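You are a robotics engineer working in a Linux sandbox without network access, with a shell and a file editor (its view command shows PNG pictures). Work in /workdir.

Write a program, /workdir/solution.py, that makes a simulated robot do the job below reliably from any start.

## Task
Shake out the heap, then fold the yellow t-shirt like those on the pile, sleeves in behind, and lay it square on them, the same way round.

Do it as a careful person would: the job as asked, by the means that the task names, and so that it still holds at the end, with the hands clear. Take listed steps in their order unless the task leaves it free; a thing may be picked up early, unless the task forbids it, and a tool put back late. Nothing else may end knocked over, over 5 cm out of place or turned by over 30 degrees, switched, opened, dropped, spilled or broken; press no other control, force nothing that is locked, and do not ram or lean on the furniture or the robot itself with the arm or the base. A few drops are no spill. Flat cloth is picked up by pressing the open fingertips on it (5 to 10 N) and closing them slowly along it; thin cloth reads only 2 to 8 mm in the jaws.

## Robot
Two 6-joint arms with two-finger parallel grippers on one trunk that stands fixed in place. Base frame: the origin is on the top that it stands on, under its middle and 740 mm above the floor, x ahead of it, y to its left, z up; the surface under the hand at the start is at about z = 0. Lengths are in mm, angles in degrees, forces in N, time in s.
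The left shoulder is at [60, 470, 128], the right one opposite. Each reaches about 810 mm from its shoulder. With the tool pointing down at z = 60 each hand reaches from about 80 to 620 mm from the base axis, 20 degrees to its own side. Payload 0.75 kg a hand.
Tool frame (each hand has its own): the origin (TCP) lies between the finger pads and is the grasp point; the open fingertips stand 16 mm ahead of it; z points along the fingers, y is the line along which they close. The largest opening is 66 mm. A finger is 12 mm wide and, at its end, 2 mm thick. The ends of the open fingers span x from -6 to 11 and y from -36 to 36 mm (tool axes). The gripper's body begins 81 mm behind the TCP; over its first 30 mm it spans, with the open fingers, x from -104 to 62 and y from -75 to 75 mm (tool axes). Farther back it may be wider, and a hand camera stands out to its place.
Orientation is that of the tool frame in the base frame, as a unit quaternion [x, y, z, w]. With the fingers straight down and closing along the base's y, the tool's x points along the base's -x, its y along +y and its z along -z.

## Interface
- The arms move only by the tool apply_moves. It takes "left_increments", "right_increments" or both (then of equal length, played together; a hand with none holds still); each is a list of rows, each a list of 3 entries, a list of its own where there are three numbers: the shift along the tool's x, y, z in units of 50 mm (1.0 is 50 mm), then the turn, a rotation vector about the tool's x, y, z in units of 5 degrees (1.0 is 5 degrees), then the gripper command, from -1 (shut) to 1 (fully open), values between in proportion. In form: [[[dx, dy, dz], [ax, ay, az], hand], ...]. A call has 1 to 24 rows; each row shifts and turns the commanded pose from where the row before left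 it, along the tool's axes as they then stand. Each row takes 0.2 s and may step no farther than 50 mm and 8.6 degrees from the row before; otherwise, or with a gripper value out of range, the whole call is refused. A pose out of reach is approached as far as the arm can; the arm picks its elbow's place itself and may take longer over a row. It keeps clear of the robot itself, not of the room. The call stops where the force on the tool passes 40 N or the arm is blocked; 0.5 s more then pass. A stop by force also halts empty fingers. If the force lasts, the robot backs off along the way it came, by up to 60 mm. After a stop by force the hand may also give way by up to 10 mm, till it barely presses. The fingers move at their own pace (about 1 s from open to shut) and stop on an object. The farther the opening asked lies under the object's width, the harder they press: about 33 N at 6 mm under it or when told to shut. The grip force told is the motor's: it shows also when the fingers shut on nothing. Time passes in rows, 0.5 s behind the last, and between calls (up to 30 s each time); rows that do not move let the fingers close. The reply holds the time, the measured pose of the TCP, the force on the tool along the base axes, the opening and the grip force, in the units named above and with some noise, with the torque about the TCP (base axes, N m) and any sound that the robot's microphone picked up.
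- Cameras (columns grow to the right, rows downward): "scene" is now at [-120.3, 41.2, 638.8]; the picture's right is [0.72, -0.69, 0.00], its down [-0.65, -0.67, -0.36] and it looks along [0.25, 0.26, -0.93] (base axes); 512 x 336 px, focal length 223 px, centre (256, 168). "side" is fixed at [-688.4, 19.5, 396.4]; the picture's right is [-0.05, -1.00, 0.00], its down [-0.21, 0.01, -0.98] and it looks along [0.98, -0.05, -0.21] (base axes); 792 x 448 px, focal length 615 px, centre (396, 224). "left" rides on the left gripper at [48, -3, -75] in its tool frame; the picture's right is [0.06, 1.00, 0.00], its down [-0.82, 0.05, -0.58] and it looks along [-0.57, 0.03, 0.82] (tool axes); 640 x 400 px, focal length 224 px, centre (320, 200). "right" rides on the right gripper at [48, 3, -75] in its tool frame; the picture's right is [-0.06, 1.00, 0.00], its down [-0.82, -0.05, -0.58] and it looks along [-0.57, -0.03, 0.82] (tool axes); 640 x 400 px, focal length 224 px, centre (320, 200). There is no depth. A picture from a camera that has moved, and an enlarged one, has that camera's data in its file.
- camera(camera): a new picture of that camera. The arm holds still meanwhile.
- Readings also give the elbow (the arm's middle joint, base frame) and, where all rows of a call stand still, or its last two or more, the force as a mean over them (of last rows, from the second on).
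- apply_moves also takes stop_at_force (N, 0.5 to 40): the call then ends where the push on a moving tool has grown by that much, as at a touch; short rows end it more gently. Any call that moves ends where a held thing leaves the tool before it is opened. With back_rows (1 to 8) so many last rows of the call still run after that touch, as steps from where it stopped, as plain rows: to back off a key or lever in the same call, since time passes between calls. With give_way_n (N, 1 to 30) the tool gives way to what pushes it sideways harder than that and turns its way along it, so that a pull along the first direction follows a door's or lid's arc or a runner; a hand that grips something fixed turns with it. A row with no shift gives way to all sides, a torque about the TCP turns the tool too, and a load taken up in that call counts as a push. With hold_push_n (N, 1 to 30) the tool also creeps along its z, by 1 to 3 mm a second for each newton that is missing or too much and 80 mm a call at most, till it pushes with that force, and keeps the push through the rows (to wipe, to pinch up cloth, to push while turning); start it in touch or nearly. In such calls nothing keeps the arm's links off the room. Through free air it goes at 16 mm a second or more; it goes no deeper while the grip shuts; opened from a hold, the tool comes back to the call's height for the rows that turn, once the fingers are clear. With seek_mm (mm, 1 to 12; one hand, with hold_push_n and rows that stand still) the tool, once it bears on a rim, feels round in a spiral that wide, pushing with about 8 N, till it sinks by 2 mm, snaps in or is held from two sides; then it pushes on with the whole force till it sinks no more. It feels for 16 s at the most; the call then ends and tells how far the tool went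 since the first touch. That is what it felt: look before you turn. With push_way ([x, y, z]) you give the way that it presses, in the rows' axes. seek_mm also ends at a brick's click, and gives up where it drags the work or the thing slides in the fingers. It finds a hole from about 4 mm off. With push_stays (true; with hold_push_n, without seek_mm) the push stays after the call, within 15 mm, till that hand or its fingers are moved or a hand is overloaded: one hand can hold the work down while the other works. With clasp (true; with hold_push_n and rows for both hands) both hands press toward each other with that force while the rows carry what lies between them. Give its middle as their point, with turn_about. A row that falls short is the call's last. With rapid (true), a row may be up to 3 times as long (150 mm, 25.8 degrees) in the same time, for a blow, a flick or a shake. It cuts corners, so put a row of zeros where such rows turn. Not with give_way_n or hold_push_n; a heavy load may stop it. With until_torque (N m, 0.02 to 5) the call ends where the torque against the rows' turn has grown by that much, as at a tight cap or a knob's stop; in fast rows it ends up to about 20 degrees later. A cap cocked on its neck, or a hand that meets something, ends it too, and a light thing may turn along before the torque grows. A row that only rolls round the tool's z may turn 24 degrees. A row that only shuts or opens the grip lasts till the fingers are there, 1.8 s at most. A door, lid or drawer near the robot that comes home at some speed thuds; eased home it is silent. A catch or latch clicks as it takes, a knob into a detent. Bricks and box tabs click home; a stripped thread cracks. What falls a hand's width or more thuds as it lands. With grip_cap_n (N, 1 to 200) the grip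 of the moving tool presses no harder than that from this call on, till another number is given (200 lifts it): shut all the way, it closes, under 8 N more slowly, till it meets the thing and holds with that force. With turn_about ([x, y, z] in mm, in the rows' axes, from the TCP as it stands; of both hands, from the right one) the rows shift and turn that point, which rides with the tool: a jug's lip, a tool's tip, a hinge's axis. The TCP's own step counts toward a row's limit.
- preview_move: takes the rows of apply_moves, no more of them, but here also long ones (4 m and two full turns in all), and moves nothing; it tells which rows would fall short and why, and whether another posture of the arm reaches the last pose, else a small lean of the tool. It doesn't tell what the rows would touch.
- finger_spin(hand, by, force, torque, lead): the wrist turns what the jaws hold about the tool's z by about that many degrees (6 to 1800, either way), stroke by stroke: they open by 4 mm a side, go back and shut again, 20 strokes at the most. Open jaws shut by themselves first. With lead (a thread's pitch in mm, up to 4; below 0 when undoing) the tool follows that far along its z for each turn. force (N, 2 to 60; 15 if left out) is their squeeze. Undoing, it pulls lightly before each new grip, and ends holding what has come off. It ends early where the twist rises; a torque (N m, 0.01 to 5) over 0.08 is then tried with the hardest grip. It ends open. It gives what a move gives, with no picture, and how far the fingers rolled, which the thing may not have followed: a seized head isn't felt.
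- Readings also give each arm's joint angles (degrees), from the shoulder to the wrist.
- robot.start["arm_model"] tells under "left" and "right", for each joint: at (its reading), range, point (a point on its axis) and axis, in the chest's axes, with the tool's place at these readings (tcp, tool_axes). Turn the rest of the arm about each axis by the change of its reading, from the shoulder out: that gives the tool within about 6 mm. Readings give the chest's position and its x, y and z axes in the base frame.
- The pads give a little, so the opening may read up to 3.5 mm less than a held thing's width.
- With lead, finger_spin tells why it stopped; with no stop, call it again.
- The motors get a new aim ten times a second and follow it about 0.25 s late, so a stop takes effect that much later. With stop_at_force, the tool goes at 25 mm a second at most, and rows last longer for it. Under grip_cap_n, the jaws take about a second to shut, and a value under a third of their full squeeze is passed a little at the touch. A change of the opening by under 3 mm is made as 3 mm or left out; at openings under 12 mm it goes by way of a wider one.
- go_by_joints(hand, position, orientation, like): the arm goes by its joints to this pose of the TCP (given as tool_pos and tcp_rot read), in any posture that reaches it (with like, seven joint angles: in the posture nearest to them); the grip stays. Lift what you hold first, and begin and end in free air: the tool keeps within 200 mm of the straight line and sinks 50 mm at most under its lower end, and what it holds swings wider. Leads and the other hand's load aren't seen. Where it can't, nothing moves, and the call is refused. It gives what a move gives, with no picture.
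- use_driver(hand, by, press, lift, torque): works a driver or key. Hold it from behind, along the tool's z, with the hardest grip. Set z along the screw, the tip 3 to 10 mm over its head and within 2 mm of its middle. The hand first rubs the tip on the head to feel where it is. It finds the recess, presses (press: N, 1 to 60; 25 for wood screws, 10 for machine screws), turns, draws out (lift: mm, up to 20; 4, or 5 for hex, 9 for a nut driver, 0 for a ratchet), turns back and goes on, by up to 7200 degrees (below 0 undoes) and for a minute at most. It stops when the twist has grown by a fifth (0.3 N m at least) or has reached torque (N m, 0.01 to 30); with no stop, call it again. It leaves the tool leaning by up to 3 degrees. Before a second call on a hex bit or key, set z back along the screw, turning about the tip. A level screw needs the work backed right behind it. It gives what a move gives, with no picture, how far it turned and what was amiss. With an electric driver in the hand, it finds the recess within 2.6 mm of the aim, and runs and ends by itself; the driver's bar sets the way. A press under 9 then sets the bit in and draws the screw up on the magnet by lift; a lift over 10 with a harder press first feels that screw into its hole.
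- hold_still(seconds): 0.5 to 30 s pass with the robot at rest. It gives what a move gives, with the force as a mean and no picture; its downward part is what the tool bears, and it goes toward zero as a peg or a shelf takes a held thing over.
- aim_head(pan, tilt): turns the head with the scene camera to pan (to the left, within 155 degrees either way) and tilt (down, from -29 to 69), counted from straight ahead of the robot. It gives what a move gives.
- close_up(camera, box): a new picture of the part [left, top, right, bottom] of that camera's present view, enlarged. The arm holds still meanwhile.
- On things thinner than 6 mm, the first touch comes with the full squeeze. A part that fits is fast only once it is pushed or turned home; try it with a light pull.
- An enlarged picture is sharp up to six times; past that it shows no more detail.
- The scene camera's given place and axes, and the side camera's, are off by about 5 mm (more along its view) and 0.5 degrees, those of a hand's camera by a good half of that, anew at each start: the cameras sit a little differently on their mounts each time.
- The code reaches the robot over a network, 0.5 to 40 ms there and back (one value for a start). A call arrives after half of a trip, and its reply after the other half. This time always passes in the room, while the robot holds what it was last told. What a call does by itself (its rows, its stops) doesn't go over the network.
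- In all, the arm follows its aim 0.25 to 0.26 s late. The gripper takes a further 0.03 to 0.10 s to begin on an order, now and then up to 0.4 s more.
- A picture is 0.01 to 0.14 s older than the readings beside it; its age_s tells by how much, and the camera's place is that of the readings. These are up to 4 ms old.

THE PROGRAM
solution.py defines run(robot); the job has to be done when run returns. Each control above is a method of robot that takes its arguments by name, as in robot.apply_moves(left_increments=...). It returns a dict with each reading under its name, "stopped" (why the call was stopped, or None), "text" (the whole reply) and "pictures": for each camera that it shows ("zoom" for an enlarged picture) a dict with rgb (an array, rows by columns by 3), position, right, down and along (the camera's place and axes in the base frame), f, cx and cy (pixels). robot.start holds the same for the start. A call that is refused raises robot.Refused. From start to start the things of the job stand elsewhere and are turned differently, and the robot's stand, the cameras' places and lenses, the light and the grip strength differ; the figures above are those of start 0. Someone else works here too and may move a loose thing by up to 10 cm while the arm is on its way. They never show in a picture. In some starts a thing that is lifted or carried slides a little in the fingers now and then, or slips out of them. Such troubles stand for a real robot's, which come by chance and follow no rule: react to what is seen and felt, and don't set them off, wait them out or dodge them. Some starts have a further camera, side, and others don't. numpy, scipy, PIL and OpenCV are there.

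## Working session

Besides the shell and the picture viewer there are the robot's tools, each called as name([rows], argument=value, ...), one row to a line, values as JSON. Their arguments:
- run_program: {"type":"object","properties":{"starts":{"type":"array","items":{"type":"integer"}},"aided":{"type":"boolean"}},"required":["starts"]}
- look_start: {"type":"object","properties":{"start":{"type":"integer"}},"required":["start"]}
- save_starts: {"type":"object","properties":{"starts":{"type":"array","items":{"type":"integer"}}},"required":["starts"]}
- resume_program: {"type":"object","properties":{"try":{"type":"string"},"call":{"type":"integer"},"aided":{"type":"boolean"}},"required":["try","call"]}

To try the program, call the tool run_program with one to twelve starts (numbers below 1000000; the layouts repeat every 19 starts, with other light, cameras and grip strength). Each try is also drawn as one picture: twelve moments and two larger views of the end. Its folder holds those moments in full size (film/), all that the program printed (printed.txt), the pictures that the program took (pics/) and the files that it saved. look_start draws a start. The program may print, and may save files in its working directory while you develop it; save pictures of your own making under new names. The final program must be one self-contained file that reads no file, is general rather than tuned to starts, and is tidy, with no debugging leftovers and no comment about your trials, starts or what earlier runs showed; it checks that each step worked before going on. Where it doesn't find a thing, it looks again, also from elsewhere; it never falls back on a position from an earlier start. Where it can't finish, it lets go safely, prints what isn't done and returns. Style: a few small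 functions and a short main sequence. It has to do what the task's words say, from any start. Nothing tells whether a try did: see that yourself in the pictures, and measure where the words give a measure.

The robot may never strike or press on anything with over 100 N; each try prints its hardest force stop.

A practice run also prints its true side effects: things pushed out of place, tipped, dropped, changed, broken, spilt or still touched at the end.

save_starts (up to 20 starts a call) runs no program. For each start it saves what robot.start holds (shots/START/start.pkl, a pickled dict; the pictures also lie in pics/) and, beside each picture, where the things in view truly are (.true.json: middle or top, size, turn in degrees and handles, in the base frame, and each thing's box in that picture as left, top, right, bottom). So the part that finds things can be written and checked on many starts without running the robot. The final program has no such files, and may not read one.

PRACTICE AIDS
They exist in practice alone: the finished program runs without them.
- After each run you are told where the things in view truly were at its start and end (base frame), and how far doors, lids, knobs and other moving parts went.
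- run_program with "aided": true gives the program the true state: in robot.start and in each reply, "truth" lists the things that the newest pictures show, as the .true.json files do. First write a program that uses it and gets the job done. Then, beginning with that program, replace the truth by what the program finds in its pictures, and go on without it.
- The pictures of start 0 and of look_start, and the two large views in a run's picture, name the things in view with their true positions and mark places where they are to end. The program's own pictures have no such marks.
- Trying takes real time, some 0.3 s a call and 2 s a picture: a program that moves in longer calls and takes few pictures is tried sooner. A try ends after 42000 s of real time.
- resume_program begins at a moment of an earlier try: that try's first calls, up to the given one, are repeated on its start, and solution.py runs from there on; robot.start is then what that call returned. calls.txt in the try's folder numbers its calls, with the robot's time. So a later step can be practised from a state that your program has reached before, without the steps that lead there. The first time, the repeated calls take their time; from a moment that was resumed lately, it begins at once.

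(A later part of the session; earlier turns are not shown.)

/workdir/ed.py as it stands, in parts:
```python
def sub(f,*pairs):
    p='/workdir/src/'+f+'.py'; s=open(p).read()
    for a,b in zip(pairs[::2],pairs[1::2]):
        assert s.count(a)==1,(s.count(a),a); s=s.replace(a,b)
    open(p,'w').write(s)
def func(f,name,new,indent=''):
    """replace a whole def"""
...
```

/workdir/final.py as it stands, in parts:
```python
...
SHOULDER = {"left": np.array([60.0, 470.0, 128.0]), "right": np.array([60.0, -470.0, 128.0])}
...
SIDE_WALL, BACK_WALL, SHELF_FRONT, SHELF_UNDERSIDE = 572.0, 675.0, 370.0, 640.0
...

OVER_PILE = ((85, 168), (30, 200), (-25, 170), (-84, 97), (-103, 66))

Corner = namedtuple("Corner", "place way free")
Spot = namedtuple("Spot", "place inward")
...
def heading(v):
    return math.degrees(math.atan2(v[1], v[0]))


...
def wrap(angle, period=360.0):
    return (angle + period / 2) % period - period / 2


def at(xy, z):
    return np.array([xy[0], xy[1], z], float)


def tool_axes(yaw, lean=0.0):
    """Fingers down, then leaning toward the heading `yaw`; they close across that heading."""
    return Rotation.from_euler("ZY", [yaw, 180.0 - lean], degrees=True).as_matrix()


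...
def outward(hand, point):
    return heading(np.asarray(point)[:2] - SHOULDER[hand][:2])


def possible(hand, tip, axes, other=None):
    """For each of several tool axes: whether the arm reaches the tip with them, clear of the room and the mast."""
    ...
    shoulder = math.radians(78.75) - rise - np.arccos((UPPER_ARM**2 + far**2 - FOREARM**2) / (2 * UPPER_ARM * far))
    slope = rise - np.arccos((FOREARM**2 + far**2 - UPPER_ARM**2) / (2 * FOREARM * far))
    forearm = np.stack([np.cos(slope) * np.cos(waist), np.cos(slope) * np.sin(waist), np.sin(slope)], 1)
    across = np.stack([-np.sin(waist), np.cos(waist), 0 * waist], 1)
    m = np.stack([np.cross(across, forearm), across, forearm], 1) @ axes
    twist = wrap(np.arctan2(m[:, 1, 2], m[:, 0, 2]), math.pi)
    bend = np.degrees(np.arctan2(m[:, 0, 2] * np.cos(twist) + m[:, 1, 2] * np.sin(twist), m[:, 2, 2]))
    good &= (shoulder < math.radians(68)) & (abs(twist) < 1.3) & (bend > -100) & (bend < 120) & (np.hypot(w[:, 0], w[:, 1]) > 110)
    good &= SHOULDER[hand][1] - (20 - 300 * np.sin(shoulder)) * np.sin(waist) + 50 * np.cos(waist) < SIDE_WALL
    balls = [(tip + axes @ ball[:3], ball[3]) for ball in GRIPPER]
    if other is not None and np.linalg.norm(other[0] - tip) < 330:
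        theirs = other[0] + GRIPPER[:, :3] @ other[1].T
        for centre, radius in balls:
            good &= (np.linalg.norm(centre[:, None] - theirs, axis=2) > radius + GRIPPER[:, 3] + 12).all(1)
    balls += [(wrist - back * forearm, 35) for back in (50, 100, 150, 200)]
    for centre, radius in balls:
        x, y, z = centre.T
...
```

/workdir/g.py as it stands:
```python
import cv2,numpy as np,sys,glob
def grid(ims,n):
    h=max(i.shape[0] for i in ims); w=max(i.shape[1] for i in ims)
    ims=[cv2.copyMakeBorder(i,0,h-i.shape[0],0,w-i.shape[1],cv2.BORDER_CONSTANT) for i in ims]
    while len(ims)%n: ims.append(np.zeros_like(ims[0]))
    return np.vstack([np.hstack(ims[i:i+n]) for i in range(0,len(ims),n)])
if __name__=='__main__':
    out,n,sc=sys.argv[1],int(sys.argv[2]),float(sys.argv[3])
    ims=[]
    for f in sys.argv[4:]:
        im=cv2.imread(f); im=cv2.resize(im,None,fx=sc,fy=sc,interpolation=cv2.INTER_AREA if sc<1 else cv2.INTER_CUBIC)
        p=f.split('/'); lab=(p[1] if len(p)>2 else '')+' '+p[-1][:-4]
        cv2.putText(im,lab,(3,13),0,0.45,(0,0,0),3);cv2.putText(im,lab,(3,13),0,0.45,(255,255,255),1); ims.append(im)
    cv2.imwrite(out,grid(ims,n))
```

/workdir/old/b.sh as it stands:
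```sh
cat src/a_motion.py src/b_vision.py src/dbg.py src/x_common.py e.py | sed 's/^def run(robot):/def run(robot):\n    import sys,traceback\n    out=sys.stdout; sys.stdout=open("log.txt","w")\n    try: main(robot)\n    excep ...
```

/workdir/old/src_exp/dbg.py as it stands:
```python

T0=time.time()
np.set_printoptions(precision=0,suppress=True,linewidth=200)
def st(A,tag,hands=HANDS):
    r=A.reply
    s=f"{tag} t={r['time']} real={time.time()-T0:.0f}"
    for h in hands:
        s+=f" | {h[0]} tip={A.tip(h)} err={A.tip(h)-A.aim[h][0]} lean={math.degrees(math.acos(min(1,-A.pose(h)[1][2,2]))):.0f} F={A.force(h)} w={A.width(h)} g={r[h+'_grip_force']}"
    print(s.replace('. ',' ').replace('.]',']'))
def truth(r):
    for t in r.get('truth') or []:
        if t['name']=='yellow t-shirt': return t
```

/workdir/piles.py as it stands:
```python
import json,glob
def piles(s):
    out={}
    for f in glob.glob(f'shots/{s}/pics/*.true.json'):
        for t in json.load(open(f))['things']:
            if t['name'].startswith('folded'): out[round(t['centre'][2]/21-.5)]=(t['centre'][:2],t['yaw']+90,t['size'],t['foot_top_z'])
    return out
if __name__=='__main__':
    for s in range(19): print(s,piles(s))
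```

```bash
cd /workdir && cat src/c_hands.py && cat src/dbg.py && cat e.py && cat b.sh
```

```text
def pinch_axes(hand, spot, least_lean=0):
    """Tool axes that put both fingertips on the table, closing across the spot's inward way as nearly as the arm can."""
    yaw = outward(hand, spot.place)
    twist = wrap(heading(spot.inward) - yaw, 180.0)
    for share in (1, 0.75, 0.5, 0.25, 0):
        leans = sorted(range(least_lean or -20, 50 if share else 60, 5), key=abs)
        axes = np.array([tool_axes(yaw + share * twist, lean) for lean in leans])
        good = possible(hand, at(spot.place, -10), axes) & possible(hand, at(spot.place, 70), axes)
        if good.any():
            return axes[np.argmax(good)]
    return None


def stiffness(arms, hand):
    """How much harder the soft arm presses for each millimetre that it aims lower."""
    return 950.0 / np.linalg.norm((arms.tip(hand) - SHOULDER[hand])[:2])


def depth_for(arms, hand, push):
    """How much lower to aim so as to press with `push` newtons."""
    return np.clip((push - arms.push(hand)) / stiffness(arms, hand), -6, 12) + (2.5 if arms.push(hand) < 5.5 else 0)


def touch_down(arms, places, axes, level=1.0):
    """Lowers the fingertips onto what lies at the places."""
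    for height in (70, 27, 9, 0):
        arms.to({h: at(place, level + height) for h, place in places.items()}, axes)
    arms.run()
    for _ in range(2):
        arms.nudge({h: -UP * depth_for(arms, h, 7.0) for h in places if arms.push(h) < 5.5}).run()


def shut(arms, hands):
    """Shuts the fingers. Should they jam on the table, the hands rise a little and go on shutting."""
    arms.grip.update({h: SHUT for h in hands})
    for rises in ((-1.1, 1.1, -1.1, 1.1, -1.1), (1.5, -1.1, 1.1, -1.1, 1.1)):
        for rise in rises:
            arms.nudge({h: UP * rise for h in hands})
        try:
            return arms.run()
        except Mishap:
            continue


def pinch(arms, spots, opening=0.2, least_lean=0, level=1.0):
    """Presses the open fingertips on the cloth and closes them along it; a hand that misses tries farther in."""
    for push in (10.5, 13.0, 15.0):
        axes = {h: pinch_axes(h, spot, least_lean) for h, spot in spots.items()}
        if any(found is None for found in axes.values()):
            raise Mishap("the place to pinch is out of reach")
        arms.grip.update({h: opening for h in spots})
        touch_down(arms, {h: spot.place for h, spot in spots.items()}, axes, level)
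        arms.nudge({h: -UP * depth_for(arms, h, push) for h in spots})
        shut(arms, spots)
        spots = {h: Spot(place + 9 * inward, inward) for h, (place, inward) in spots.items() if h not in arms.holding()}
        if not spots:
            return
    raise Mishap("the fingers did not catch the cloth")


def release(arms, hands, opening=0.0):
    """Opens the fingers and draws them off the cloth."""
    arms.grip.update({h: opening for h in hands})
    for back in (1.1, 1.1, 1.1, 4, 20):
        arms.nudge({h: -back * arms.aim[h][1][:, 2] for h in hands})
    return arms.by(hands, 45 * UP)


def shake(arms, hands, stroke=65.0):
    for _ in range(2):
        arms.by(hands, -stroke * UP, step=140).by(hands, stroke * UP, step=140)
    return arms


def put_down(arms):
    """Lays down whatever is held, on the free part of the table, and clears the hands."""
    held = [h for h in arms.holding() if arms.tip(h)[2] > 60]
    if held:
        hand, other = held[0], OTHER[held[0]]
        release(arms, [other]).reach({other: PARK[other]}).run()
        arms.by([hand], 100 * UP).reach({hand: (220, 80, 540)}, 30).reach({hand: (500, 100, 35)}).run()
    release(arms, HANDS, OPEN).park()


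# ---------------- debug hooks (not part of the final program)
import time,sys,traceback,pickle
T0=time.time(); DBG={'n':0,'limit':290,'stage':'','data':[]}
np.set_printoptions(precision=0,suppress=True,linewidth=200)
class TimeUp(Exception): pass
def _f(x):
    if isinstance(x,np.ndarray): return '('+','.join(_f(v) for v in x.ravel())+')' if x.size<7 else f'<{x.shape}>'
    if isinstance(x,(float,np.floating)): return f'{x:.2f}' if abs(x)<1.5 else f'{x:.0f}'
    if isinstance(x,dict): return '{'+' '.join(f'{k[0]}:{_f(v)}' for k,v in x.items())+'}' if len(x)<4 else '{..}'
    if isinstance(x,(list,tuple)): return '['+' '.join(_f(v) for v in x)+']'
    if isinstance(x,Outline): return f'<a={x.angle:.0f} {x.near:.0f}..{x.far:.0f} L={x.length:.0f}>'
    if isinstance(x,(Arms,Eyes)): return ''
    return str(x)
def st(A,tag=''):
    r=A.reply; s=f"      {tag} t={r['time']} real={time.time()-T0:.0f}"
    for h in HANDS: s+=f" | {h[0]} {_f(A.tip(h))} e{_f((A.tip(h)-A.commanded[h][0]).astype(int))} ln={math.degrees(math.acos(min(1,-A.pose(h)[1][2,2]))):.0f} F{_f(np.array(r[h+'_wrist_force']).astype(int))} w={A.width(h)} g={r[h+'_grip_force']:.0f}"
    print(s+(' STOP '+r['stopped'][:70] if r['stopped'] else ''))
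def truth(r):
    for t in r.get('truth') or []:
        if t['name']=='yellow t-shirt': return t
def _send(self,path,f=Arms.send):
    if self.reply['time']>DBG['limit']: raise TimeUp()
    r=f(self,path); DBG['A']=self; st(self,DBG['stage'])
    if 'out of reach' in self.reply.get('text',''): print('  !! short',re.search('out of reach.*',self.reply['text'])[0][45:])
    if DBG['stage'] in('fold_onto_pile','take_back') and self.holding():
        DBG['k']=DBG.get('k',0)+1
        for c in ('scene',)+(('side',) if 'side' in self.robot.start['pictures'] else ()):
            q=self.robot.camera(camera=c); cv2.imwrite(f"x{DBG['k']:02d}_{c}.png",q['pictures'][c]['rgb'][...,::-1])
        DBG['data'].append(dict(name=f"x{DBG['k']:02d}",truth=q.get('truth'),tips={h:self.tip(h) for h in HANDS},pile=DBG['E'].pile))
    return r
Arms.send=_send
def _edges(self,s,f=Outline.edges):
    r=f(self,s)
    if DBG['stage'].startswith('fold'): print('w%.0f:%.0f'%(s,np.ptp(r)),end=' ')
    return r
Outline.edges=_edges
def _look(self,f=Eyes.look):
    f(self); DBG['n']+=1; name=f"p{DBG['n']:02d}_{DBG['stage']}"; DBG['E']=self
    cv2.imwrite(name+'.png',self.plan[...,::-1])
    r=self.robot.camera(camera='scene'); t=truth(r); A=DBG.get('A')
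    DBG['data'].append(dict(name=name,truth=r.get('truth'),tips=A and {h:A.tip(h) for h in HANDS},offset=self.offset,cam=self.view['position'],pile=self.pile))
    print('   LOOK',name,t and _f([t.get(k) for k in ('own_corners','neck','lies_open','top_z')]))
Eyes.look=_look
def _wrap(name,stage):
    f=globals()[name]
    def g(*a,**k):
        old=DBG['stage']
        if stage: DBG['stage']=name; print('>',name,'t=',DBG['A'].reply['time'] if 'A' in DBG else 0)
        if name=='pinch': print('  pinch',_f(list(a)),k or '')
        try: r=f(*a,**k)
        finally: DBG['stage']=old
        if r is not None and not isinstance(r,Arms): print('  =',name,_f(r))
        return r
    globals()[name]=g
for _n in 'calibrate pick_up take_by_ends drape next_hold lay_face_up change_hands fold_sides_under fold_onto_pile overhang put_down take_back'.split():
    if _n in globals(): _wrap(_n,True)
for _n in 'pinch fit_draped as_pile fingertip_in lies_flat collar_of shows_print body_of'.split():
    if _n in globals(): _wrap(_n,False)
def _wr(hand,tip,axes,other=None,f=within_reach):
    r=f(hand,tip,axes,other)
    if not possible(hand,tip,r[None],other)[0]: print('  !! no posture',hand,_f(tip))
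    return r
within_reach=_wr
def zside(robot,name,x0,x1,y0,y1,z,cam='side'):
    if cam not in robot.start['pictures'] and cam=='side' and not DBG.get('side'): return
    pic=robot.camera(camera=cam)['pictures'][cam]; uv=project(pic,[(x,y,zz) for x in (x0,x1) for y in (y0,y1) for zz in (0,z)]); h,w=pic['rgb'].shape[:2]
    p=robot.close_up(camera=cam,box=[int(v) for v in (*np.maximum(uv.min(0),0),*np.minimum(uv.max(0),[w,h]))])['pictures']['zoom']; cv2.imwrite(name+'.png',p['rgb'][...,::-1])
main=run
def run(robot):
    out=sys.stdout; sys.stdout=open('log.txt','w')
    try:
        main(robot)
        c=DBG['E'].pile[0]
        zside(robot,'end_top',c[0]-170,c[0]+170,c[1]-170,c[1]+170,60,'scene'); zside(robot,'end_side',c[0]-170,c[0]+170,c[1]-170,c[1]+170,100)
    except Exception: traceback.print_exc(file=sys.stdout); print(traceback.format_exc()[-100:],file=out)
    finally: sys.stdout.close(); sys.stdout=out; pickle.dump(DBG['data'],open('data.pkl','wb'))
def main(robot):
    global OVER_PILE
    arms, eyes = Arms(robot), Eyes(robot)
    arms.park(); calibrate(arms, eyes); n=int(abs(robot.start['left_tool_pos'][0])*10)%2; done=0
    for _ in range(6):
        try:
            take_by_hem(arms, eyes)
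            fold_sides_under(arms, eyes, *lay_face_up(arms, eyes))
            n+=1; done+=1
            OVER_PILE=[((85,168),(30,200),(-25,170),(-84,97),(-103,66)),((85,162),(30,170),(-30,150),(-86,92),(-103,66))][n%2]; print('> VAR',n%2)
            fold_onto_pile(arms, eyes)
            overhang(arms, eyes); c=eyes.pile[0]
            zside(robot,f'end{done}_side',c[0]-170,c[0]+170,c[1]-170,c[1]+170,100)
            if done==2: return
            take_back(arms, eyes); put_down(arms)
            if arms.reply['time']>200: survey(arms,eyes); return
        except Mishap as mishap:
            print(f"Starting over: {mishap}.")
            put_down(arms)
cat src/a_motion.py src/b_vision.py src/c_hands.py src/d_task.py > final.py; cat final.py src/dbg.py e.py > solution.py
```

```bash
cd /workdir && cat src/d_task.py
```

```text
def calibrate(arms, eyes):
    """Touches the bare table with both hands and shifts the camera so that it sees them where they are read."""
    eyes.look()
    cloth = GRID[eyes.cloth]
    for x in (450, 500, 400, 300, 200):
        spots = {"left": Spot(np.array([x, 200.0]), toward(-90)), "right": Spot(np.array([x, 20.0]), toward(90))}
        if all((np.linalg.norm(cloth - spot.place, axis=1) > 70).all() for spot in spots.values()):
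            break
    else:
        return
    arms.grip.update({h: SHUT for h in HANDS})
    touch_down(arms, {h: spots[h].place for h in HANDS}, {h: pinch_axes(h, spots[h], 25) for h in HANDS})
    errors = []
    for hand in HANDS:
        tip, axes = arms.pose(hand)
        tip = at(tip + 2.5 * axes[:, 0], 0)
        seen = fingertip_in(eyes.close_up(tip[0] + [-90, 90], tip[1] + [-80, 80]), tip, axes)
        if seen is not None and np.linalg.norm(tip - seen) < 28:
            errors.append(tip - seen)
    if errors:
        eyes.offset = eyes.offset + np.mean(errors, axis=0)
    arms.by(HANDS, 80 * UP)


def survey(arms, eyes):
    """Clears the view and looks at the table, from other sides too if the pile or the shirt does not show."""
    arms.park()
    for pan in (0, -20, 20, 0):
        if pan != eyes.pan:
            eyes.turn_to(pan)
        eyes.look()
        if (eyes.find_pile() or eyes.pile) and blobs(eyes.cloth & ~eyes.pile_area):
            break
    return GRID[eyes.shirt()]


def farthest_corner(points, origin):
    """The spot at the corner farthest from `origin` that the left hand can pinch."""
    rest = points
    while len(rest):
        corner = rest[np.argmax(np.linalg.norm(rest - origin, axis=1))]
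        spot = spot_at(points, corner, 16)
        if pinch_axes("left", spot) is not None:
            return spot
        rest = rest[np.linalg.norm(rest - corner, axis=1) > 90]
    raise Mishap("the shirt lies out of reach")


def pick_up(arms, eyes):
    """Takes the shirt in the left hand: a heap by its top, anything flatter by a corner."""
    points = survey(arms, eyes)
    middle = points.mean(0)
    if np.linalg.norm(points - middle, axis=1).max() < 170:
        top = eyes.raised(middle, 60.0)
        arms.grip["left"] = OPEN
        arms.reach({"left": at(top, 175)}).by(["left"], -110 * UP).run()
        shut(arms, ["left"])
        if arms.holding():
            return
        release(arms, ["left"]).by(["left"], 70 * UP)
        points = survey(arms, eyes)
        middle = points.mean(0)
    pinch(arms, {"left": farthest_corner(points, middle)}, 0.5)


def take_by_ends(arms, eyes):
    """Shakes the shirt from the left hand and trails it out, until it hangs at full length; the right takes its far end."""
    end = np.array([540.0, 400.0])
    for _ in range(4):
        arms.by(["left"], 90 * UP).reach({"left": (200, 90, 630), "right": PARK["right"]}, 30)
        shake(arms, ["left"]).reach({"left": (140, 30, 540)}, 30).reach({"left": at(end, 35)}).run()
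        eyes.look()
        points = GRID[eyes.shirt()]
        spot = farthest_corner(points, end)
        if np.linalg.norm(spot.place - end) > 445 and pinch_axes("right", spot) is not None:
            return pinch(arms, {"right": spot}, 0.4)
        release(arms, ["left"], 0.6)
        pinch(arms, {"left": spot}, 0.4)
    raise Mishap("the shirt does not hang out to its length")


def drape(arms):
    """Spreads the shirt between the hands, shakes it and draws it away from the robot over the table."""
    span = arms.span() + 8
    arms.by(HANDS, 60 * UP).reach(pair((270, 130), 90, 445, span))
    shake(arms, HANDS).reach(pair((160, 75), 78, 440, span))
    arms.reach(pair((520, 150), 90, 35, span)).to(pair((600, 140), 90, 30, span)).run()


def next_hold(arms, eyes):
    """Where to take the draped shirt next: by both hem corners, by its second cuff or, if neither shows, nowhere."""
    eyes.look()
    cloth = eyes.shirt()
    points, tips = GRID[cloth], {h: arms.tip(h)[:2] + (10, 0) for h in HANDS}
    overlap, corners = fit_draped(cloth, tips["left"], tips["right"])
    if overlap < 0.86:
        return {}
    hem, cuffs = sorted(corners[:2], key=lambda c: -c.place[1]), sorted(corners[2:], key=lambda c: c.free)
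    on_cuff = [h for h in HANDS if any(np.linalg.norm(cuff.place - tips[h]) < 85 for cuff in cuffs)]
    spots = {}
    if hem[0].free and hem[1].free:
        spots = {h: corner_near(points, corner.place, corner.way, 10) for h, corner in zip(HANDS, hem)}
    elif len(on_cuff) == 1 and cuffs[1].free:
        spots = {OTHER[on_cuff[0]]: corner_near(points, cuffs[1].place, cuffs[1].way, 15)}
    return spots if all(pinch_axes(h, spot) is not None for h, spot in spots.items()) else {}


def take_by_hem(arms, eyes):
    """Shakes out the heap and changes the hold until each hand has a corner of the hem."""
    pick_up(arms, eyes)
    take_by_ends(arms, eyes)
    for _ in range(7):
        drape(arms)
        spots = next_hold(arms, eyes)
        release(arms, spots or HANDS, 0.3)
        if spots:
            pinch(arms, spots)
            if len(spots) == 2 and 250 < arms.span() < 370:
                return
        else:
            arms.reach({"right": PARK["right"]})
            pinch(arms, {"left": farthest_corner(GRID[eyes.shirt()], (1500, 140))}, 0.4)
            take_by_ends(arms, eyes)
    raise Mishap("the hem was not found")


def lay_out(arms):
    """Hangs the shirt by its hem and lays it flat, the collar away from the robot."""
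    span = np.clip(arms.span() + 12, 325, 350)
    arms.by(HANDS, 60 * UP).reach(pair((340, 120), 90, 520, span), 50).reach(pair((610, 120), 90, 515, span), 90).run()
    arms.reach(pair((160, 126), 90, 35, span)).to(pair((100, 126), 90, 10, span)).run()
    release(arms, HANDS)


def body_of(points):
    """The outline of the laid-out shirt along its centre line, and that line's t."""
    rough = Outline(points, 0.0)
    stations = rough.near + np.arange(30, 251, 20)
    middles = [rough.edges(s).mean() for s in stations]
    shape = Outline(points, math.degrees(math.atan(np.polyfit(stations, middles, 1)[0])))
    return shape, np.median([shape.edges(shape.near + s).mean() for s in range(30, 251, 20)])


def collar_of(shape, centre):
    """The t of the collar's middle, and by how much the far edge differs from the pattern's there."""
    ts = np.arange(-112.0, 113.0, 8.0)
    neckline = np.interp(abs(ts), HALF_PATTERN[:3:-1, 1], HALF_PATTERN[:3:-1, 0])
    fits = []
    for middle in centre + np.arange(-30.0, 31.0, 2.0):
        gaps = [shape.s[abs(shape.t - middle - t) < 3].max(initial=0) for t in ts] - neckline
        fits.append((abs(gaps - np.polyval(np.polyfit(ts, gaps, 1), ts)).mean(), middle))
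    return min(fits)[::-1]


def lies_flat(shape, centre):
    widths = [np.ptp(shape.edges(shape.near + s)) for s in range(50, 231, 20)]
    return 315 < min(widths) and max(widths) < 385 and 455 < np.ptp(shape.ends(centre - 100)) < 505 and collar_of(shape, centre)[1] < 4.5


def shows_print(eyes, shape, centre):
    marks = GRID[ink(eyes.plan, eyes.shirt()) > 0.12]
    s, t = marks @ shape.along - shape.near, marks @ shape.across - centre
    inked = np.histogram2d(s, t, bins=(10, 6), range=((240, 400), (-48, 48)))[0] > 1
    return inked.mean() > 0.3


def hem_spots(points):
    shape, centre = body_of(points)
    return {hand: corner_near(points, shape.place(shape.near, centre + 175 * side), toward(shape.angle + 135 * side), 10)
            for hand, side in zip(HANDS, (1, -1))}


def change_hands(arms, eyes):
    """Lays the hem down between the arms, so that each hand can take the corner that the other had."""
    span = arms.span() + 8
    arms.by(HANDS, 60 * UP).reach(pair((300, 190), 45, 480, span), 50).reach(pair((320, 210), 0, 400, span), 30)
    arms.reach(pair((320, 170), 0, 170, span)).reach(pair((320, 50), 0, 30, span)).reach(pair((320, 0), 0, 12, span)).run()
    far, near = arms.tip("left")[:2], arms.tip("right")[:2]
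    release(arms, HANDS)
    points = survey(arms, eyes)
    pinch(arms, {"left": corner_near(points, near, toward(-135), 10), "right": corner_near(points, far, toward(-45), 10)})
    arms.by(HANDS, 60 * UP).reach(pair((330, 90), 135, 330, arms.span()), 20)


def lay_face_up(arms, eyes):
    """From a hold on the hem, lays the shirt out until it is smooth and face up. Gives its outline and centre line."""
    for _ in range(4):
        lay_out(arms)
        points = survey(arms, eyes)
        shape, centre = body_of(points)
        if shape.length < 420 or collar_of(shape, centre)[1] > 12:
            raise Mishap("the shirt was not held by its hem")
        face_up = shows_print(eyes, shape, centre)
        if face_up and lies_flat(shape, centre):
            return shape, centre
        pinch(arms, hem_spots(points))
        if not face_up:
            change_hands(arms, eyes)
    raise Mishap("the shirt does not lie flat and face up")


def fold_sides_under(arms, eyes, shape, centre):
    """Lifts the shirt along its right fold line, so that this side hangs behind, and lays it over its own left side."""
    shoulder, hem = collar_of(shape, centre)[0] - 96, centre - 96
    pinch(arms, {"left": Spot(shape.place(shape.ends(shoulder)[1] - 18, shoulder), -shape.along),
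                 "right": Spot(shape.place(shape.ends(hem)[0] + 13, hem), shape.along)})
    span, sweep = arms.span() + 6, np.array([247.0, 197.0])

    def line(ys, z):
        near = 615 - span
        return {"left": (near + math.sqrt(span**2 - (ys[0] - ys[1])**2), 15 + ys[0], z), "right": (near, 15 + ys[1], z + 8)}

    for tolerance in (10, 12, 16):
        arms.by(HANDS, 60 * UP).to(line(sweep - (243, 197), 385)).to(line(sweep, 205), step=30).run()
        arms.to(line((122, 112), 155), step=30).to(line((72, 72), 85), step=30).to(line((0, 0), 10), step=25).run()
        eyes.look()
        excess = np.ptp(Outline(GRID[eyes.shirt()], 0.0).edges(428)) - STRIP_WIDTH
        if abs(excess) < tolerance:
            return release(arms, HANDS, -0.3)
        sweep = sweep - np.clip(2 * excess, -45, 45)
    raise Mishap("the sides did not fold to the pile's width")


def fold_onto_pile(arms, eyes):
    """Lifts the strip across its middle, its ends still on the table, and draws it onto the pile, the collar half on top."""
    strip = Outline(survey(arms, eyes))
    widths = [np.ptp(strip.edges(s)) for s in np.linspace(strip.near + 25, strip.far - 60, 14)]
    if not (465 < strip.length < 520 and 160 < min(widths) and max(widths) < 225):
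        raise Mishap("the sides are not folded neatly")
    if eyes.pile is None:
        raise Mishap("the pile is not to be seen")
    fold = (strip.near + strip.far) / 2 - 7
    right, left = strip.edges(fold)
    pinch(arms, {"left": Spot(strip.place(fold, left - 25), -strip.across),
                 "right": Spot(strip.place(fold, right + 25), strip.across)}, OPEN, least_lean=20, level=4.0)
    span, tilt = arms.span() + 6, (arms.tip("left") - arms.tip("right"))[2] / 2

    def line(middle, angle, z):
        tips = pair(middle, angle + 90, z, span)
        return {"left": tips["left"] + tilt * UP, "right": tips["right"] - tilt * UP}

    for shift, z in ((25, 72), (120, 175), (-110, 160)):
        arms.to(line(strip.place(fold + shift, (right + left) / 2), strip.angle, z), step=35)
    pile, angle = eyes.pile
    way = toward(angle)
    arms.to(line(pile + 170 * way + 220 * toward(90 + min(angle, 0)), (strip.angle + angle) / 2, 172), step=35)
    arms.to(line(pile + 170 * way, angle, 172), step=35).run()
    clear_of_mast = {"left": turned(tool_axes(angle - 90), at(toward(130), 0), 35), "right": tool_axes(angle + 90, 5)}
    for shift, z in OVER_PILE:
        arms.carry(line(pile + shift * way, angle, z), clear_of_mast)
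    release(arms, HANDS, -0.1).by(HANDS, np.array([60.0, 0.0, 100.0]))


def overhang(arms, eyes):
    """How far cloth stands out beyond the pile's edges, at most."""
    arms.park()
    eyes.look()
    pile, angle = eyes.pile
    shape = Outline(eyes.raised(GRID[np.any(blobs(eyes.cloth), axis=0)], 42.0) - pile, angle)
    return max(np.percentile(abs(shape.s), 99.8) - FOLDED_LENGTH / 2, np.percentile(abs(shape.t), 99.8) - FOLDED_WIDTH / 2)


def take_back(arms, eyes):
    """Lifts the shirt off the pile by its top layers, with the fingertips above the shirts beneath it."""
    pile, angle = eyes.pile
    spot = Spot(pile + 50 * toward(angle), toward(angle + 90))
    axes = {"right": pinch_axes("right", spot)}
    for z in (54, 47, 40, 33):
        arms.grip["right"] = 0.4
        arms.to({"right": at(spot.place, 120)}, axes).run()
        arms.carry({"right": at(spot.place, z)})
        shut(arms, ["right"])
        arms.by(["right"], 30 * UP).run()
        if arms.holding():
            return arms.reach({"right": at(pile + 150 * toward(angle), 480)}, 30).run()
    raise Mishap("the shirt could not be taken off the pile again")


def run(robot):
    arms, eyes = Arms(robot), Eyes(robot)
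    arms.park()
    calibrate(arms, eyes)
    for _ in range(6):
        try:
            take_by_hem(arms, eyes)
            fold_sides_under(arms, eyes, *lay_face_up(arms, eyes))
            fold_onto_pile(arms, eyes)
            overhang(arms, eyes)
            print("The shirt lies folded on the pile.")
            return
        except Mishap as mishap:
            print(f"Starting over: {mishap}.")
            put_down(arms)
    print("Not done: the shirt is not folded on the pile.")
```

```bash
cd /workdir && sh flow.sh 026 2>&1 | cut -c1-600; cat flow.sh; python3 piles.py 2>&1 | tail -22; cat ed.py
```

```text
== 6: pick_up@8 ends@17 drape@48 LAY@64 U@80 X@94   = overhang 15 take_back@123 pick_up@144 ends@151 drape@166 ends@184 drape@199 LAY@215 swap@238 !! a corner of the shirt is not where it should be. pick_up@281 !! stopped in row 11 (left hand): the arm was blocked (upper arm on so pick_up@289 
== 10: pick_up@8 ends@18 drape@49 LAY@65 U@81 X@95   = overhang 15 take_back@125 pick_up@160 ends@166 drape@182 ends@201 drape@216 LAY@232 U@249 X@263   = overhang 9 
== 12: pick_up@9 ends@19 drape@50 LAY@67 U@83 X@97   = overhang 20 take_back@127 pick_up@163 ends@169 drape@184 ends@202 drape@218 ends@236 drape@252 LAY@268 U@284 
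== 13: pick_up@7 ends@17 drape@50 LAY@73 U@89 X@111   = overhang 22 take_back@140 pick_up@161 ends@166 drape@182 ends@200 drape@215 drape@230 LAY@247 U@262 X@284 
== 14: pick_up@8 ends@18 drape@51 ends@71 drape@85 drape@100 LAY@117 U@133 X@147   = overhang 31 take_back@177 pick_up@198 ends@205 drape@220 !! the shirt slipped out of the fingers. pick_up@239 ends@245 drape@279 
== 15: pick_up@8 ends@17 drape@49 ends@68 drape@83 ends@101 drape@116 LAY@132 U@147 X@161   = overhang 21 take_back@190 
== 16: pick_up@8 ends@18 drape@51 drape@66 LAY@83 U@98 X@113   = overhang 27 take_back@142 pick_up@164 ends@179 drape@193 ends@211 drape@228 LAY@244 !! the shirt slipped out of the fingers. pick_up@268 ends@275 drape@289 
== 21: pick_up@8 ends@17 drape@49 LAY@65 U@80 X@95   = overhang 23 take_back@123 pick_up@144 ends@150 drape@166 drape@182 LAY@199 U@215 X@237   = overhang 19 
== 23: pick_up@8 ends@17 drape@49 LAY@69 !! the shirt slipped out of the fingers. pick_up@88 !! the fingers did not catch the cloth. pick_up@105 ends@117 drape@133 ends@152 drape@167 ends@185 drape@200 ends@219 drape@234 ends@252 drape@268 ends@286 
== 26: pick_up@8 ends@18 drape@50 LAY@66 U@83 X@97   = overhang 21 take_back@128 pick_up@151 ends@159 drape@174 ends@192 drape@206 LAY@223 swap@243 !! stopped in row 16 (right hand): the force on the tool passed its li pick_up@295 
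== 28: pick_up@8 ends@18 drape@50 ends@68 drape@82 drape@98 LAY@114 U@130 X@152   = overhang 16 take_back@181 
== 36: pick_up@9 ends@19 drape@52 LAY@69 U@84 X@99   = overhang 18 take_back@131 pick_up@153 ends@160 drape@176 drape@191 LAY@208 U@225 X@239   = overhang 24 
for d in $(ls -d runs/$1_start* | sort -t t -k3 -n); do echo "== ${d#*start}: $(grep -E '^>|Starting|Not done|= overhang|!! short' $d/log.txt | grep -vE 'next_hold|put_down|calibrate|> overhang' | sed 's/^w[0-9].*Starting/Starting/; s/^> //; s/ t= /@/; s/\.[0-9]$//; s/Starting over:/!!/; s/take_by_ends/ends/; s/lay_face_up/LAY/; s/change_hands/swap/; s/fold_sides_under/U/; s/fold_onto_pile/X/' | cut -c1-70 | tr '\n' ' ')"; done
0 {1: ([76.0, -247.0], -5.0, [215.0, 244.0, 21.0], [21.0, 41.0]), 0: ([85.0, -249.0], -7.0, [215.0, 244.0, 21.0], [-2.0, 22.0])}
1 {1: ([97.0, -203.0], 17.0, [215.0, 244.0, 21.0], [21.0, 41.0]), 0: ([106.0, -190.0], 14.0, [215.0, 244.0, 21.0], [-2.0, 22.0])}
2 {1: ([236.0, -209.0], -13.0, [215.0, 244.0, 21.0], [21.0, 41.0]), 0: ([246.0, -212.0], -15.0, [215.0, 244.0, 21.0], [-2.0, 22.0])}
3 {1: ([105.0, -199.0], -11.0, [215.0, 244.0, 21.0], [21.0, 41.0]), 0: ([114.0, -203.0], -13.0, [215.0, 244.0, 21.0], [-2.0, 22.0])}
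4 {1: ([161.0, -214.0], -14.0, [215.0, 244.0, 21.0], [21.0, 41.0]), 0: ([171.0, -216.0], -17.0, [215.0, 244.0, 21.0], [-2.0, 22.0])}
5 {1: ([178.0, -237.0], 7.0, [215.0, 244.0, 21.0], [21.0, 41.0]), 0: ([190.0, -228.0], 4.0, [215.0, 244.0, 21.0], [-2.0, 22.0])}
6 {1: ([124.0, -218.0], -11.0, [215.0, 244.0, 21.0], [21.0, 41.0]), 0: ([133.0, -222.0], -13.0, [215.0, 244.0, 21.0], [-2.0, 22.0])}
7 {1: ([134.0, -231.0], -26.0, [215.0, 244.0, 21.0], [21.0, 41.0]), 0: ([144.0, -226.0], -28.0, [215.0, 244.0, 21.0], [-2.0, 22.0])}
8 {1: ([179.0, -234.0], 11.0, [215.0, 244.0, 21.0], [21.0, 41.0]), 0: ([190.0, -221.0], 9.0, [215.0, 244.0, 21.0], [-2.0, 22.0])}
9 {1: ([183.0, -229.0], -5.0, [215.0, 244.0, 21.0], [21.0, 41.0]), 0: ([192.0, -230.0], -7.0, [215.0, 244.0, 21.0], [-2.0, 22.0])}
10 {1: ([191.0, -227.0], 1.0, [215.0, 244.0, 21.0], [21.0, 41.0]), 0: ([199.0, -222.0], -1.0, [215.0, 244.0, 21.0], [-2.0, 22.0])}
11 {}
12 {1: ([99.0, -213.0], 16.0, [215.0, 244.0, 21.0], [21.0, 41.0]), 0: ([109.0, -200.0], 14.0, [215.0, 244.0, 21.0], [-2.0, 22.0])}
13 {1: ([78.0, -207.0], -2.0, [215.0, 244.0, 21.0], [21.0, 41.0])}
14 {1: ([208.0, -207.0], 0.0, [215.0, 244.0, 21.0], [21.0, 41.0]), 0: ([217.0, -204.0], -2.0, [215.0, 244.0, 21.0], [-2.0, 22.0])}
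15 {1: ([201.0, -215.0], -1.0, [215.0, 244.0, 21.0], [21.0, 41.0]), 0: ([210.0, -213.0], -4.0, [215.0, 244.0, 21.0], [-2.0, 22.0])}
16 {1: ([135.0, -215.0], -7.0, [215.0, 244.0, 21.0], [21.0, 41.0]), 0: ([144.0, -218.0], -9.0, [215.0, 244.0, 21.0], [-2.0, 22.0])}
17 {1: ([188.0, -246.0], 28.0, [215.0, 244.0, 21.0], [21.0, 41.0]), 0: ([188.0, -244.0], 28.0, [215.0, 244.0, 21.0], [-2.0, 22.0])}
18 {1: ([248.0, -218.0], -10.0, [215.0, 244.0, 21.0], [21.0, 41.0]), 0: ([258.0, -222.0], -13.0, [215.0, 244.0, 21.0], [-2.0, 22.0])}
def sub(f,*pairs):
    p='/workdir/src/'+f+'.py'; s=open(p).read()
    for a,b in zip(pairs[::2],pairs[1::2]):
        assert s.count(a)==1,(s.count(a),a); s=s.replace(a,b)
    open(p,'w').write(s)
def func(f,name,new,indent=''):
    """replace a whole def"""
    import re
    p='/workdir/src/'+f+'.py'; s=open(p).read()
    i=s.index(f'\n{indent}def {name}(')+1
    m=re.search(r'\n\n+(?= {0,%d}\S)'%len(indent),s[i:])
    j=i+m.start() if m else len(s.rstrip('\n'))
    open(p,'w').write(s[:i]+new.strip('\n')+s[j:] if new else s[:i]+s[j:].lstrip('\n'))
```

```bash
cd /workdir && cat mock2.py && cat ev.py && cat tr.py
```

```text
"""kinematic dry run of the whole solution.py with drawn plans: python3 mock2.py pile_start"""
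import sys,os,numpy as np,cv2
import mock
from piles import piles
S=mock.S; c,a=piles(int(sys.argv[1]))[1][:2]; c=np.array(c)
R=mock.Robot(['/workdir/runs/007_start1/pics/004_scene.png']); pic=mock.load('runs/007_start1/pics/004_scene.png')
R.camera=lambda camera: dict(R.r,pictures={camera:pic})
for h in S.HANDS: R.r[h+'_wrist_force']=[0,0,8]
seen={}
def px(P): return np.int32((S.GRID[0,0]-np.array(P,float))[:,::-1]/2)
def fake(tiles,z):
    st=S.DBG['stage']; k=seen[st]=seen.get(st,0)+1
    im=np.full((*S.GRID.shape[:2],3),150,np.uint8); Y=(245,195,80)
    def old(f):
        o=cv2.imread('/workdir/runs/'+f)[...,::-1].copy(); m=S.blobs(S.yellow(o))[0]; im[m]=o[m]; return m
    u,v=S.toward(a),S.toward(a+90); cam=pic['position']
    cv2.fillPoly(im,[px([cam[:2]+(c+i*123*u+j*110*v-cam[:2])*1.046 for i,j in((1,1),(1,-1),(-1,-1),(-1,1))])],Y)
    if st in('calibrate','pick_up'): cv2.fillPoly(im,[px([(40,90),(40,250),(210,250),(210,90)])],Y)
    if st=='take_by_ends': cv2.fillPoly(im,[px([(540,400),(400,200),(340,210) if k==1 else (160,60),(380,340)])],Y)
    if st=='next_hold': old('011_start1/lay0.png')
    if st=='lay_face_up':
        m=old('011_start1/lay1.png')
        if k==1: im[m]=Y
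    if st=='change_hands': cv2.fillPoly(im,[px([(145,-5),(495,-5),(480,260),(160,260)])],Y)
    if st.startswith('fold'): cv2.fillPoly(im,[px([(150,10),(636,10),(636,213),(150,218)])],Y)
    return im
S.from_above=fake
os.makedirs('/tmp/mk',exist_ok=True); os.chdir('/tmp/mk'); S.run(R)
"""rectified end views against the true pile; python3 ev.py RUN"""
import sys,glob,pickle,os,json
from final import *
from g import grid
from piles import piles
np.set_printoptions(precision=0,suppress=True,linewidth=200)
ims=[]
for d in [d for r in sys.argv[1].split(',') for d in sorted(glob.glob(f'runs/{r}_start*'),key=lambda d:int(d.split('start')[-1]))]:
    s=int(d.split('start')[-1]); D=pickle.load(open(d+'/data.pkl','rb'))
    for o in [o for o in D if 'overhang' in o['name'] or 'neat' in o['name']]:
        c,a=o['pile']; F=np.array([toward(a),toward(a+90)]); cam=o['cam']+o['offset']
        pl=cv2.imread(f"{d}/{o['name']}.png")
        S,T=np.meshgrid(np.arange(170,-170,-1.),np.arange(160,-160,-1.),indexing='ij'); P=c+np.stack([S,T],-1)@F
        P=cam[:2]+(P-cam[:2])*(cam[2]-4)/(cam[2]-52); uv=((GRID[0,0]-P)/2)[...,::-1].astype(np.float32)
        im=cv2.remap(pl,uv,None,cv2.INTER_CUBIC); px=lambda q:(int(160-q[1]),int(170-q[0]))
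        cv2.rectangle(im,px((122,107)),px((-122,-107)),(255,0,0),1); txt=''
        if o['truth']:
            t=[t for t in o['truth'] if t['name']=='yellow t-shirt'][0]; p=[t for t in o['truth'] if t['name'].startswith('folded') and t['centre'][2]>20]
            c0,a0=piles(s%19).get(1,([56,-199],15))[:2]; F0=np.array([toward(a0),toward(a0+90)]); rel=lambda q:F0@(np.array(q[:2])-c0)
            C=np.array([rel(q) for q in t['corners']]); C=C[np.argsort(np.arctan2(C[:,1],C[:,0]))]
            print(d[5:8],s,'seen',rel(c),'moved',p and (rel(p[0]['centre']),p[0]['yaw']+90-a0),'NR,FR,FL,NL',*C,'neck',rel(t['neck']),t['neck'][2],'hem',*[rel(q) for q in t['own_corners'][:2]],'top',t['top_z'],'ctr',rel(t['centre']))
            for q in C: cv2.circle(im,px(q),3,(0,0,255),1)
        cv2.putText(im,f'{d[5:8]}/{s} {o["name"][:3]}',(3,14),0,.55,(160,0,160),2); ims.append(im)
cv2.imwrite('v/a.png',grid(ims,min(len(ims),6 if len(ims)>8 else 4)))
"""truth of the strip (rel. to its neck/axis) and through the cross fold (rel. to the hands): python3 tr.py RUN[,RUN] [x]"""
import sys,glob,pickle
from final import *
f=lambda v:'('+','.join(f'{x:.0f}' for x in v)+')'
for r in sys.argv[1].split(','):
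  for d in sorted(glob.glob(f'runs/{r}_start*'),key=lambda d:int(d.split('start')[-1])):
    row=''
    for o in pickle.load(open(d+'/data.pkl','rb')):
        t=[t for t in o['truth'] or [] if t['name']=='yellow t-shirt']
        if not t: continue
        t=t[0]; C=np.array(t['own_corners']); n=np.array(t['neck'])
        if 'fold_onto' in o['name'] and len(sys.argv)<3: print(d[5:8],d.split('start')[-1],'neck',f(n),'hem',f(C[0]),f(C[1]),'cuff',f(C[2]),f(C[3]),'top',t['top_z'],'ctrz',t['centre'][2])
        if o['name'][0]=='x' and len(sys.argv)>2:
            L,R=o['tips']['left'],o['tips']['right']
            if np.linalg.norm(L-R)>250: continue
            a=o['pile'][1]; F=np.array([toward(a),toward(a+90)]); m=(L+R)/2; rel=lambda q:F@(q[:2]-m[:2])
            if m[2]>30: row+=f" |{(F@(m[:2]-o['pile'][0]))[0]:.0f} n{rel(n)[1]:.0f} h{rel(C[0])[1]:.0f},{rel(C[1])[1]:.0f}"
        if 'overhang' in o['name'] and row: print(d.split('start')[-1],f"a={o['pile'][1]:.0f}",row); row=''
```

```bash
cd /workdir && cp final.py old/final_026.py && : > e.py && cat > /tmp/p1.py <<'EOF'
from ed import *
sub('a_motion',"+ 50 * np.cos(waist) < SIDE_WALL","+ 50 * abs(np.cos(waist)) < SIDE_WALL",
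 "\nOVER_PILE = ((85, 168), (30, 200), (-25, 170), (-84, 97), (-103, 66))\n","")
func('c_hands','pinch_axes','''
def pinch_axes(hand, spot, least_lean=0):
    """Tool axes that put both fingertips on the table, closing across the spot's inward way as nearly as the arm can."""
    yaw = outward(hand, spot.place)
    most_lean = np.clip((np.linalg.norm(spot.place - SHOULDER[hand][:2]) - 400) / 4.5, least_lean + 10, 55)
    choices = sorted(((twist, lean) for twist in range(-80, 91, 10) for lean in range(least_lean or -20, int(most_lean) + 1, 5)),
                     key=lambda choice: 3 * abs(choice[0]) + abs(choice[1]))
    axes = np.array([tool_axes(yaw + wrap(heading(spot.inward) + twist - yaw, 180.0), lean) for twist, lean in choices])
    good = possible(hand, at(spot.place, -10), axes) & possible(hand, at(spot.place, 70), axes)
    return axes[np.argmax(good)] if good.any() else None
''')
EOF
PYTHONPATH=. python3 /tmp/p1.py && sed -i 's/for shift, z in OVER_PILE:/for shift, z in ((85, 168), (30, 195), (-25, 165), (-80, 96), (-99, 66)):/' src/d_task.py && sh b.sh && cat > pax.py <<'EOF'
import glob,re,sys,time,numpy as np,importlib.util
import final as N
sp=importlib.util.spec_from_file_location('o','old/final_026.py'); O=importlib.util.module_from_spec(sp); sp.loader.exec_module(O)
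def d(a): return None if a is None else (round(N.heading(a[:,1])-90)%360, round(np.degrees(np.arcsin(np.clip(-a[2,0],-1,1)))))
n=0;t=0
for f in sorted(glob.glob('runs/02[16]_start*/log.txt')):
    st=''
    for l in open(f):
        if l.startswith('> '): st=l.split()[1]
        if '  pinch [' in l:
            for h,x,y,a,b in re.findall(r'([lr]):\[\(([-\d.]+),([-\d.]+)\) \(([-\d.]+),([-\d.]+)\)\]',l):
                h={'l':'left','r':'right'}[h]; s=N.Spot(np.array([float(x),float(y)]),np.array([float(a),float(b)])); ll=20 if 'least_lean' in l else 0
                t0=time.time(); A=N.pinch_axes(h,s,ll); t+=time.time()-t0; B=O.pinch_axes(h,s,ll); n+=1
                if d(A)!=d(B): print(f[5:17],st,h[0],s.place,round(N.heading(s.inward))%360,'old',d(B),'new',d(A))
print(n,t/n)
EOF
python3 pax.py | tail -60
```

```text
021_start2/l change_hands r [495. -23.] 136 old (339, 40) new (336, 45)
021_start5/l take_by_ends r [110. 150.] 7 old (46, 20) new (37, 20)
021_start9/l change_hands r [483. -11.] 136 old (114, 40) new (116, 45)
026_start15/ next_hold l [520. -12.] 31 old (352, 35) new (1, 40)
026_start26/ change_hands r [489. -41.] 138 old (340, 25) new (338, 25)
026_start26/ change_hands r [ 85. -49.] 60 old (67, 35) new (50, -20)
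026_start6/l change_hands r [476. -22.] 141 old (342, 25) new (341, 30)
026_start6/l pick_up l [ 79. 319.] 341 old (341, 35) new None
026_start6/l pick_up l [ 79. 319.] 341 old (341, 35) new None
311 0.006143625142873292
```

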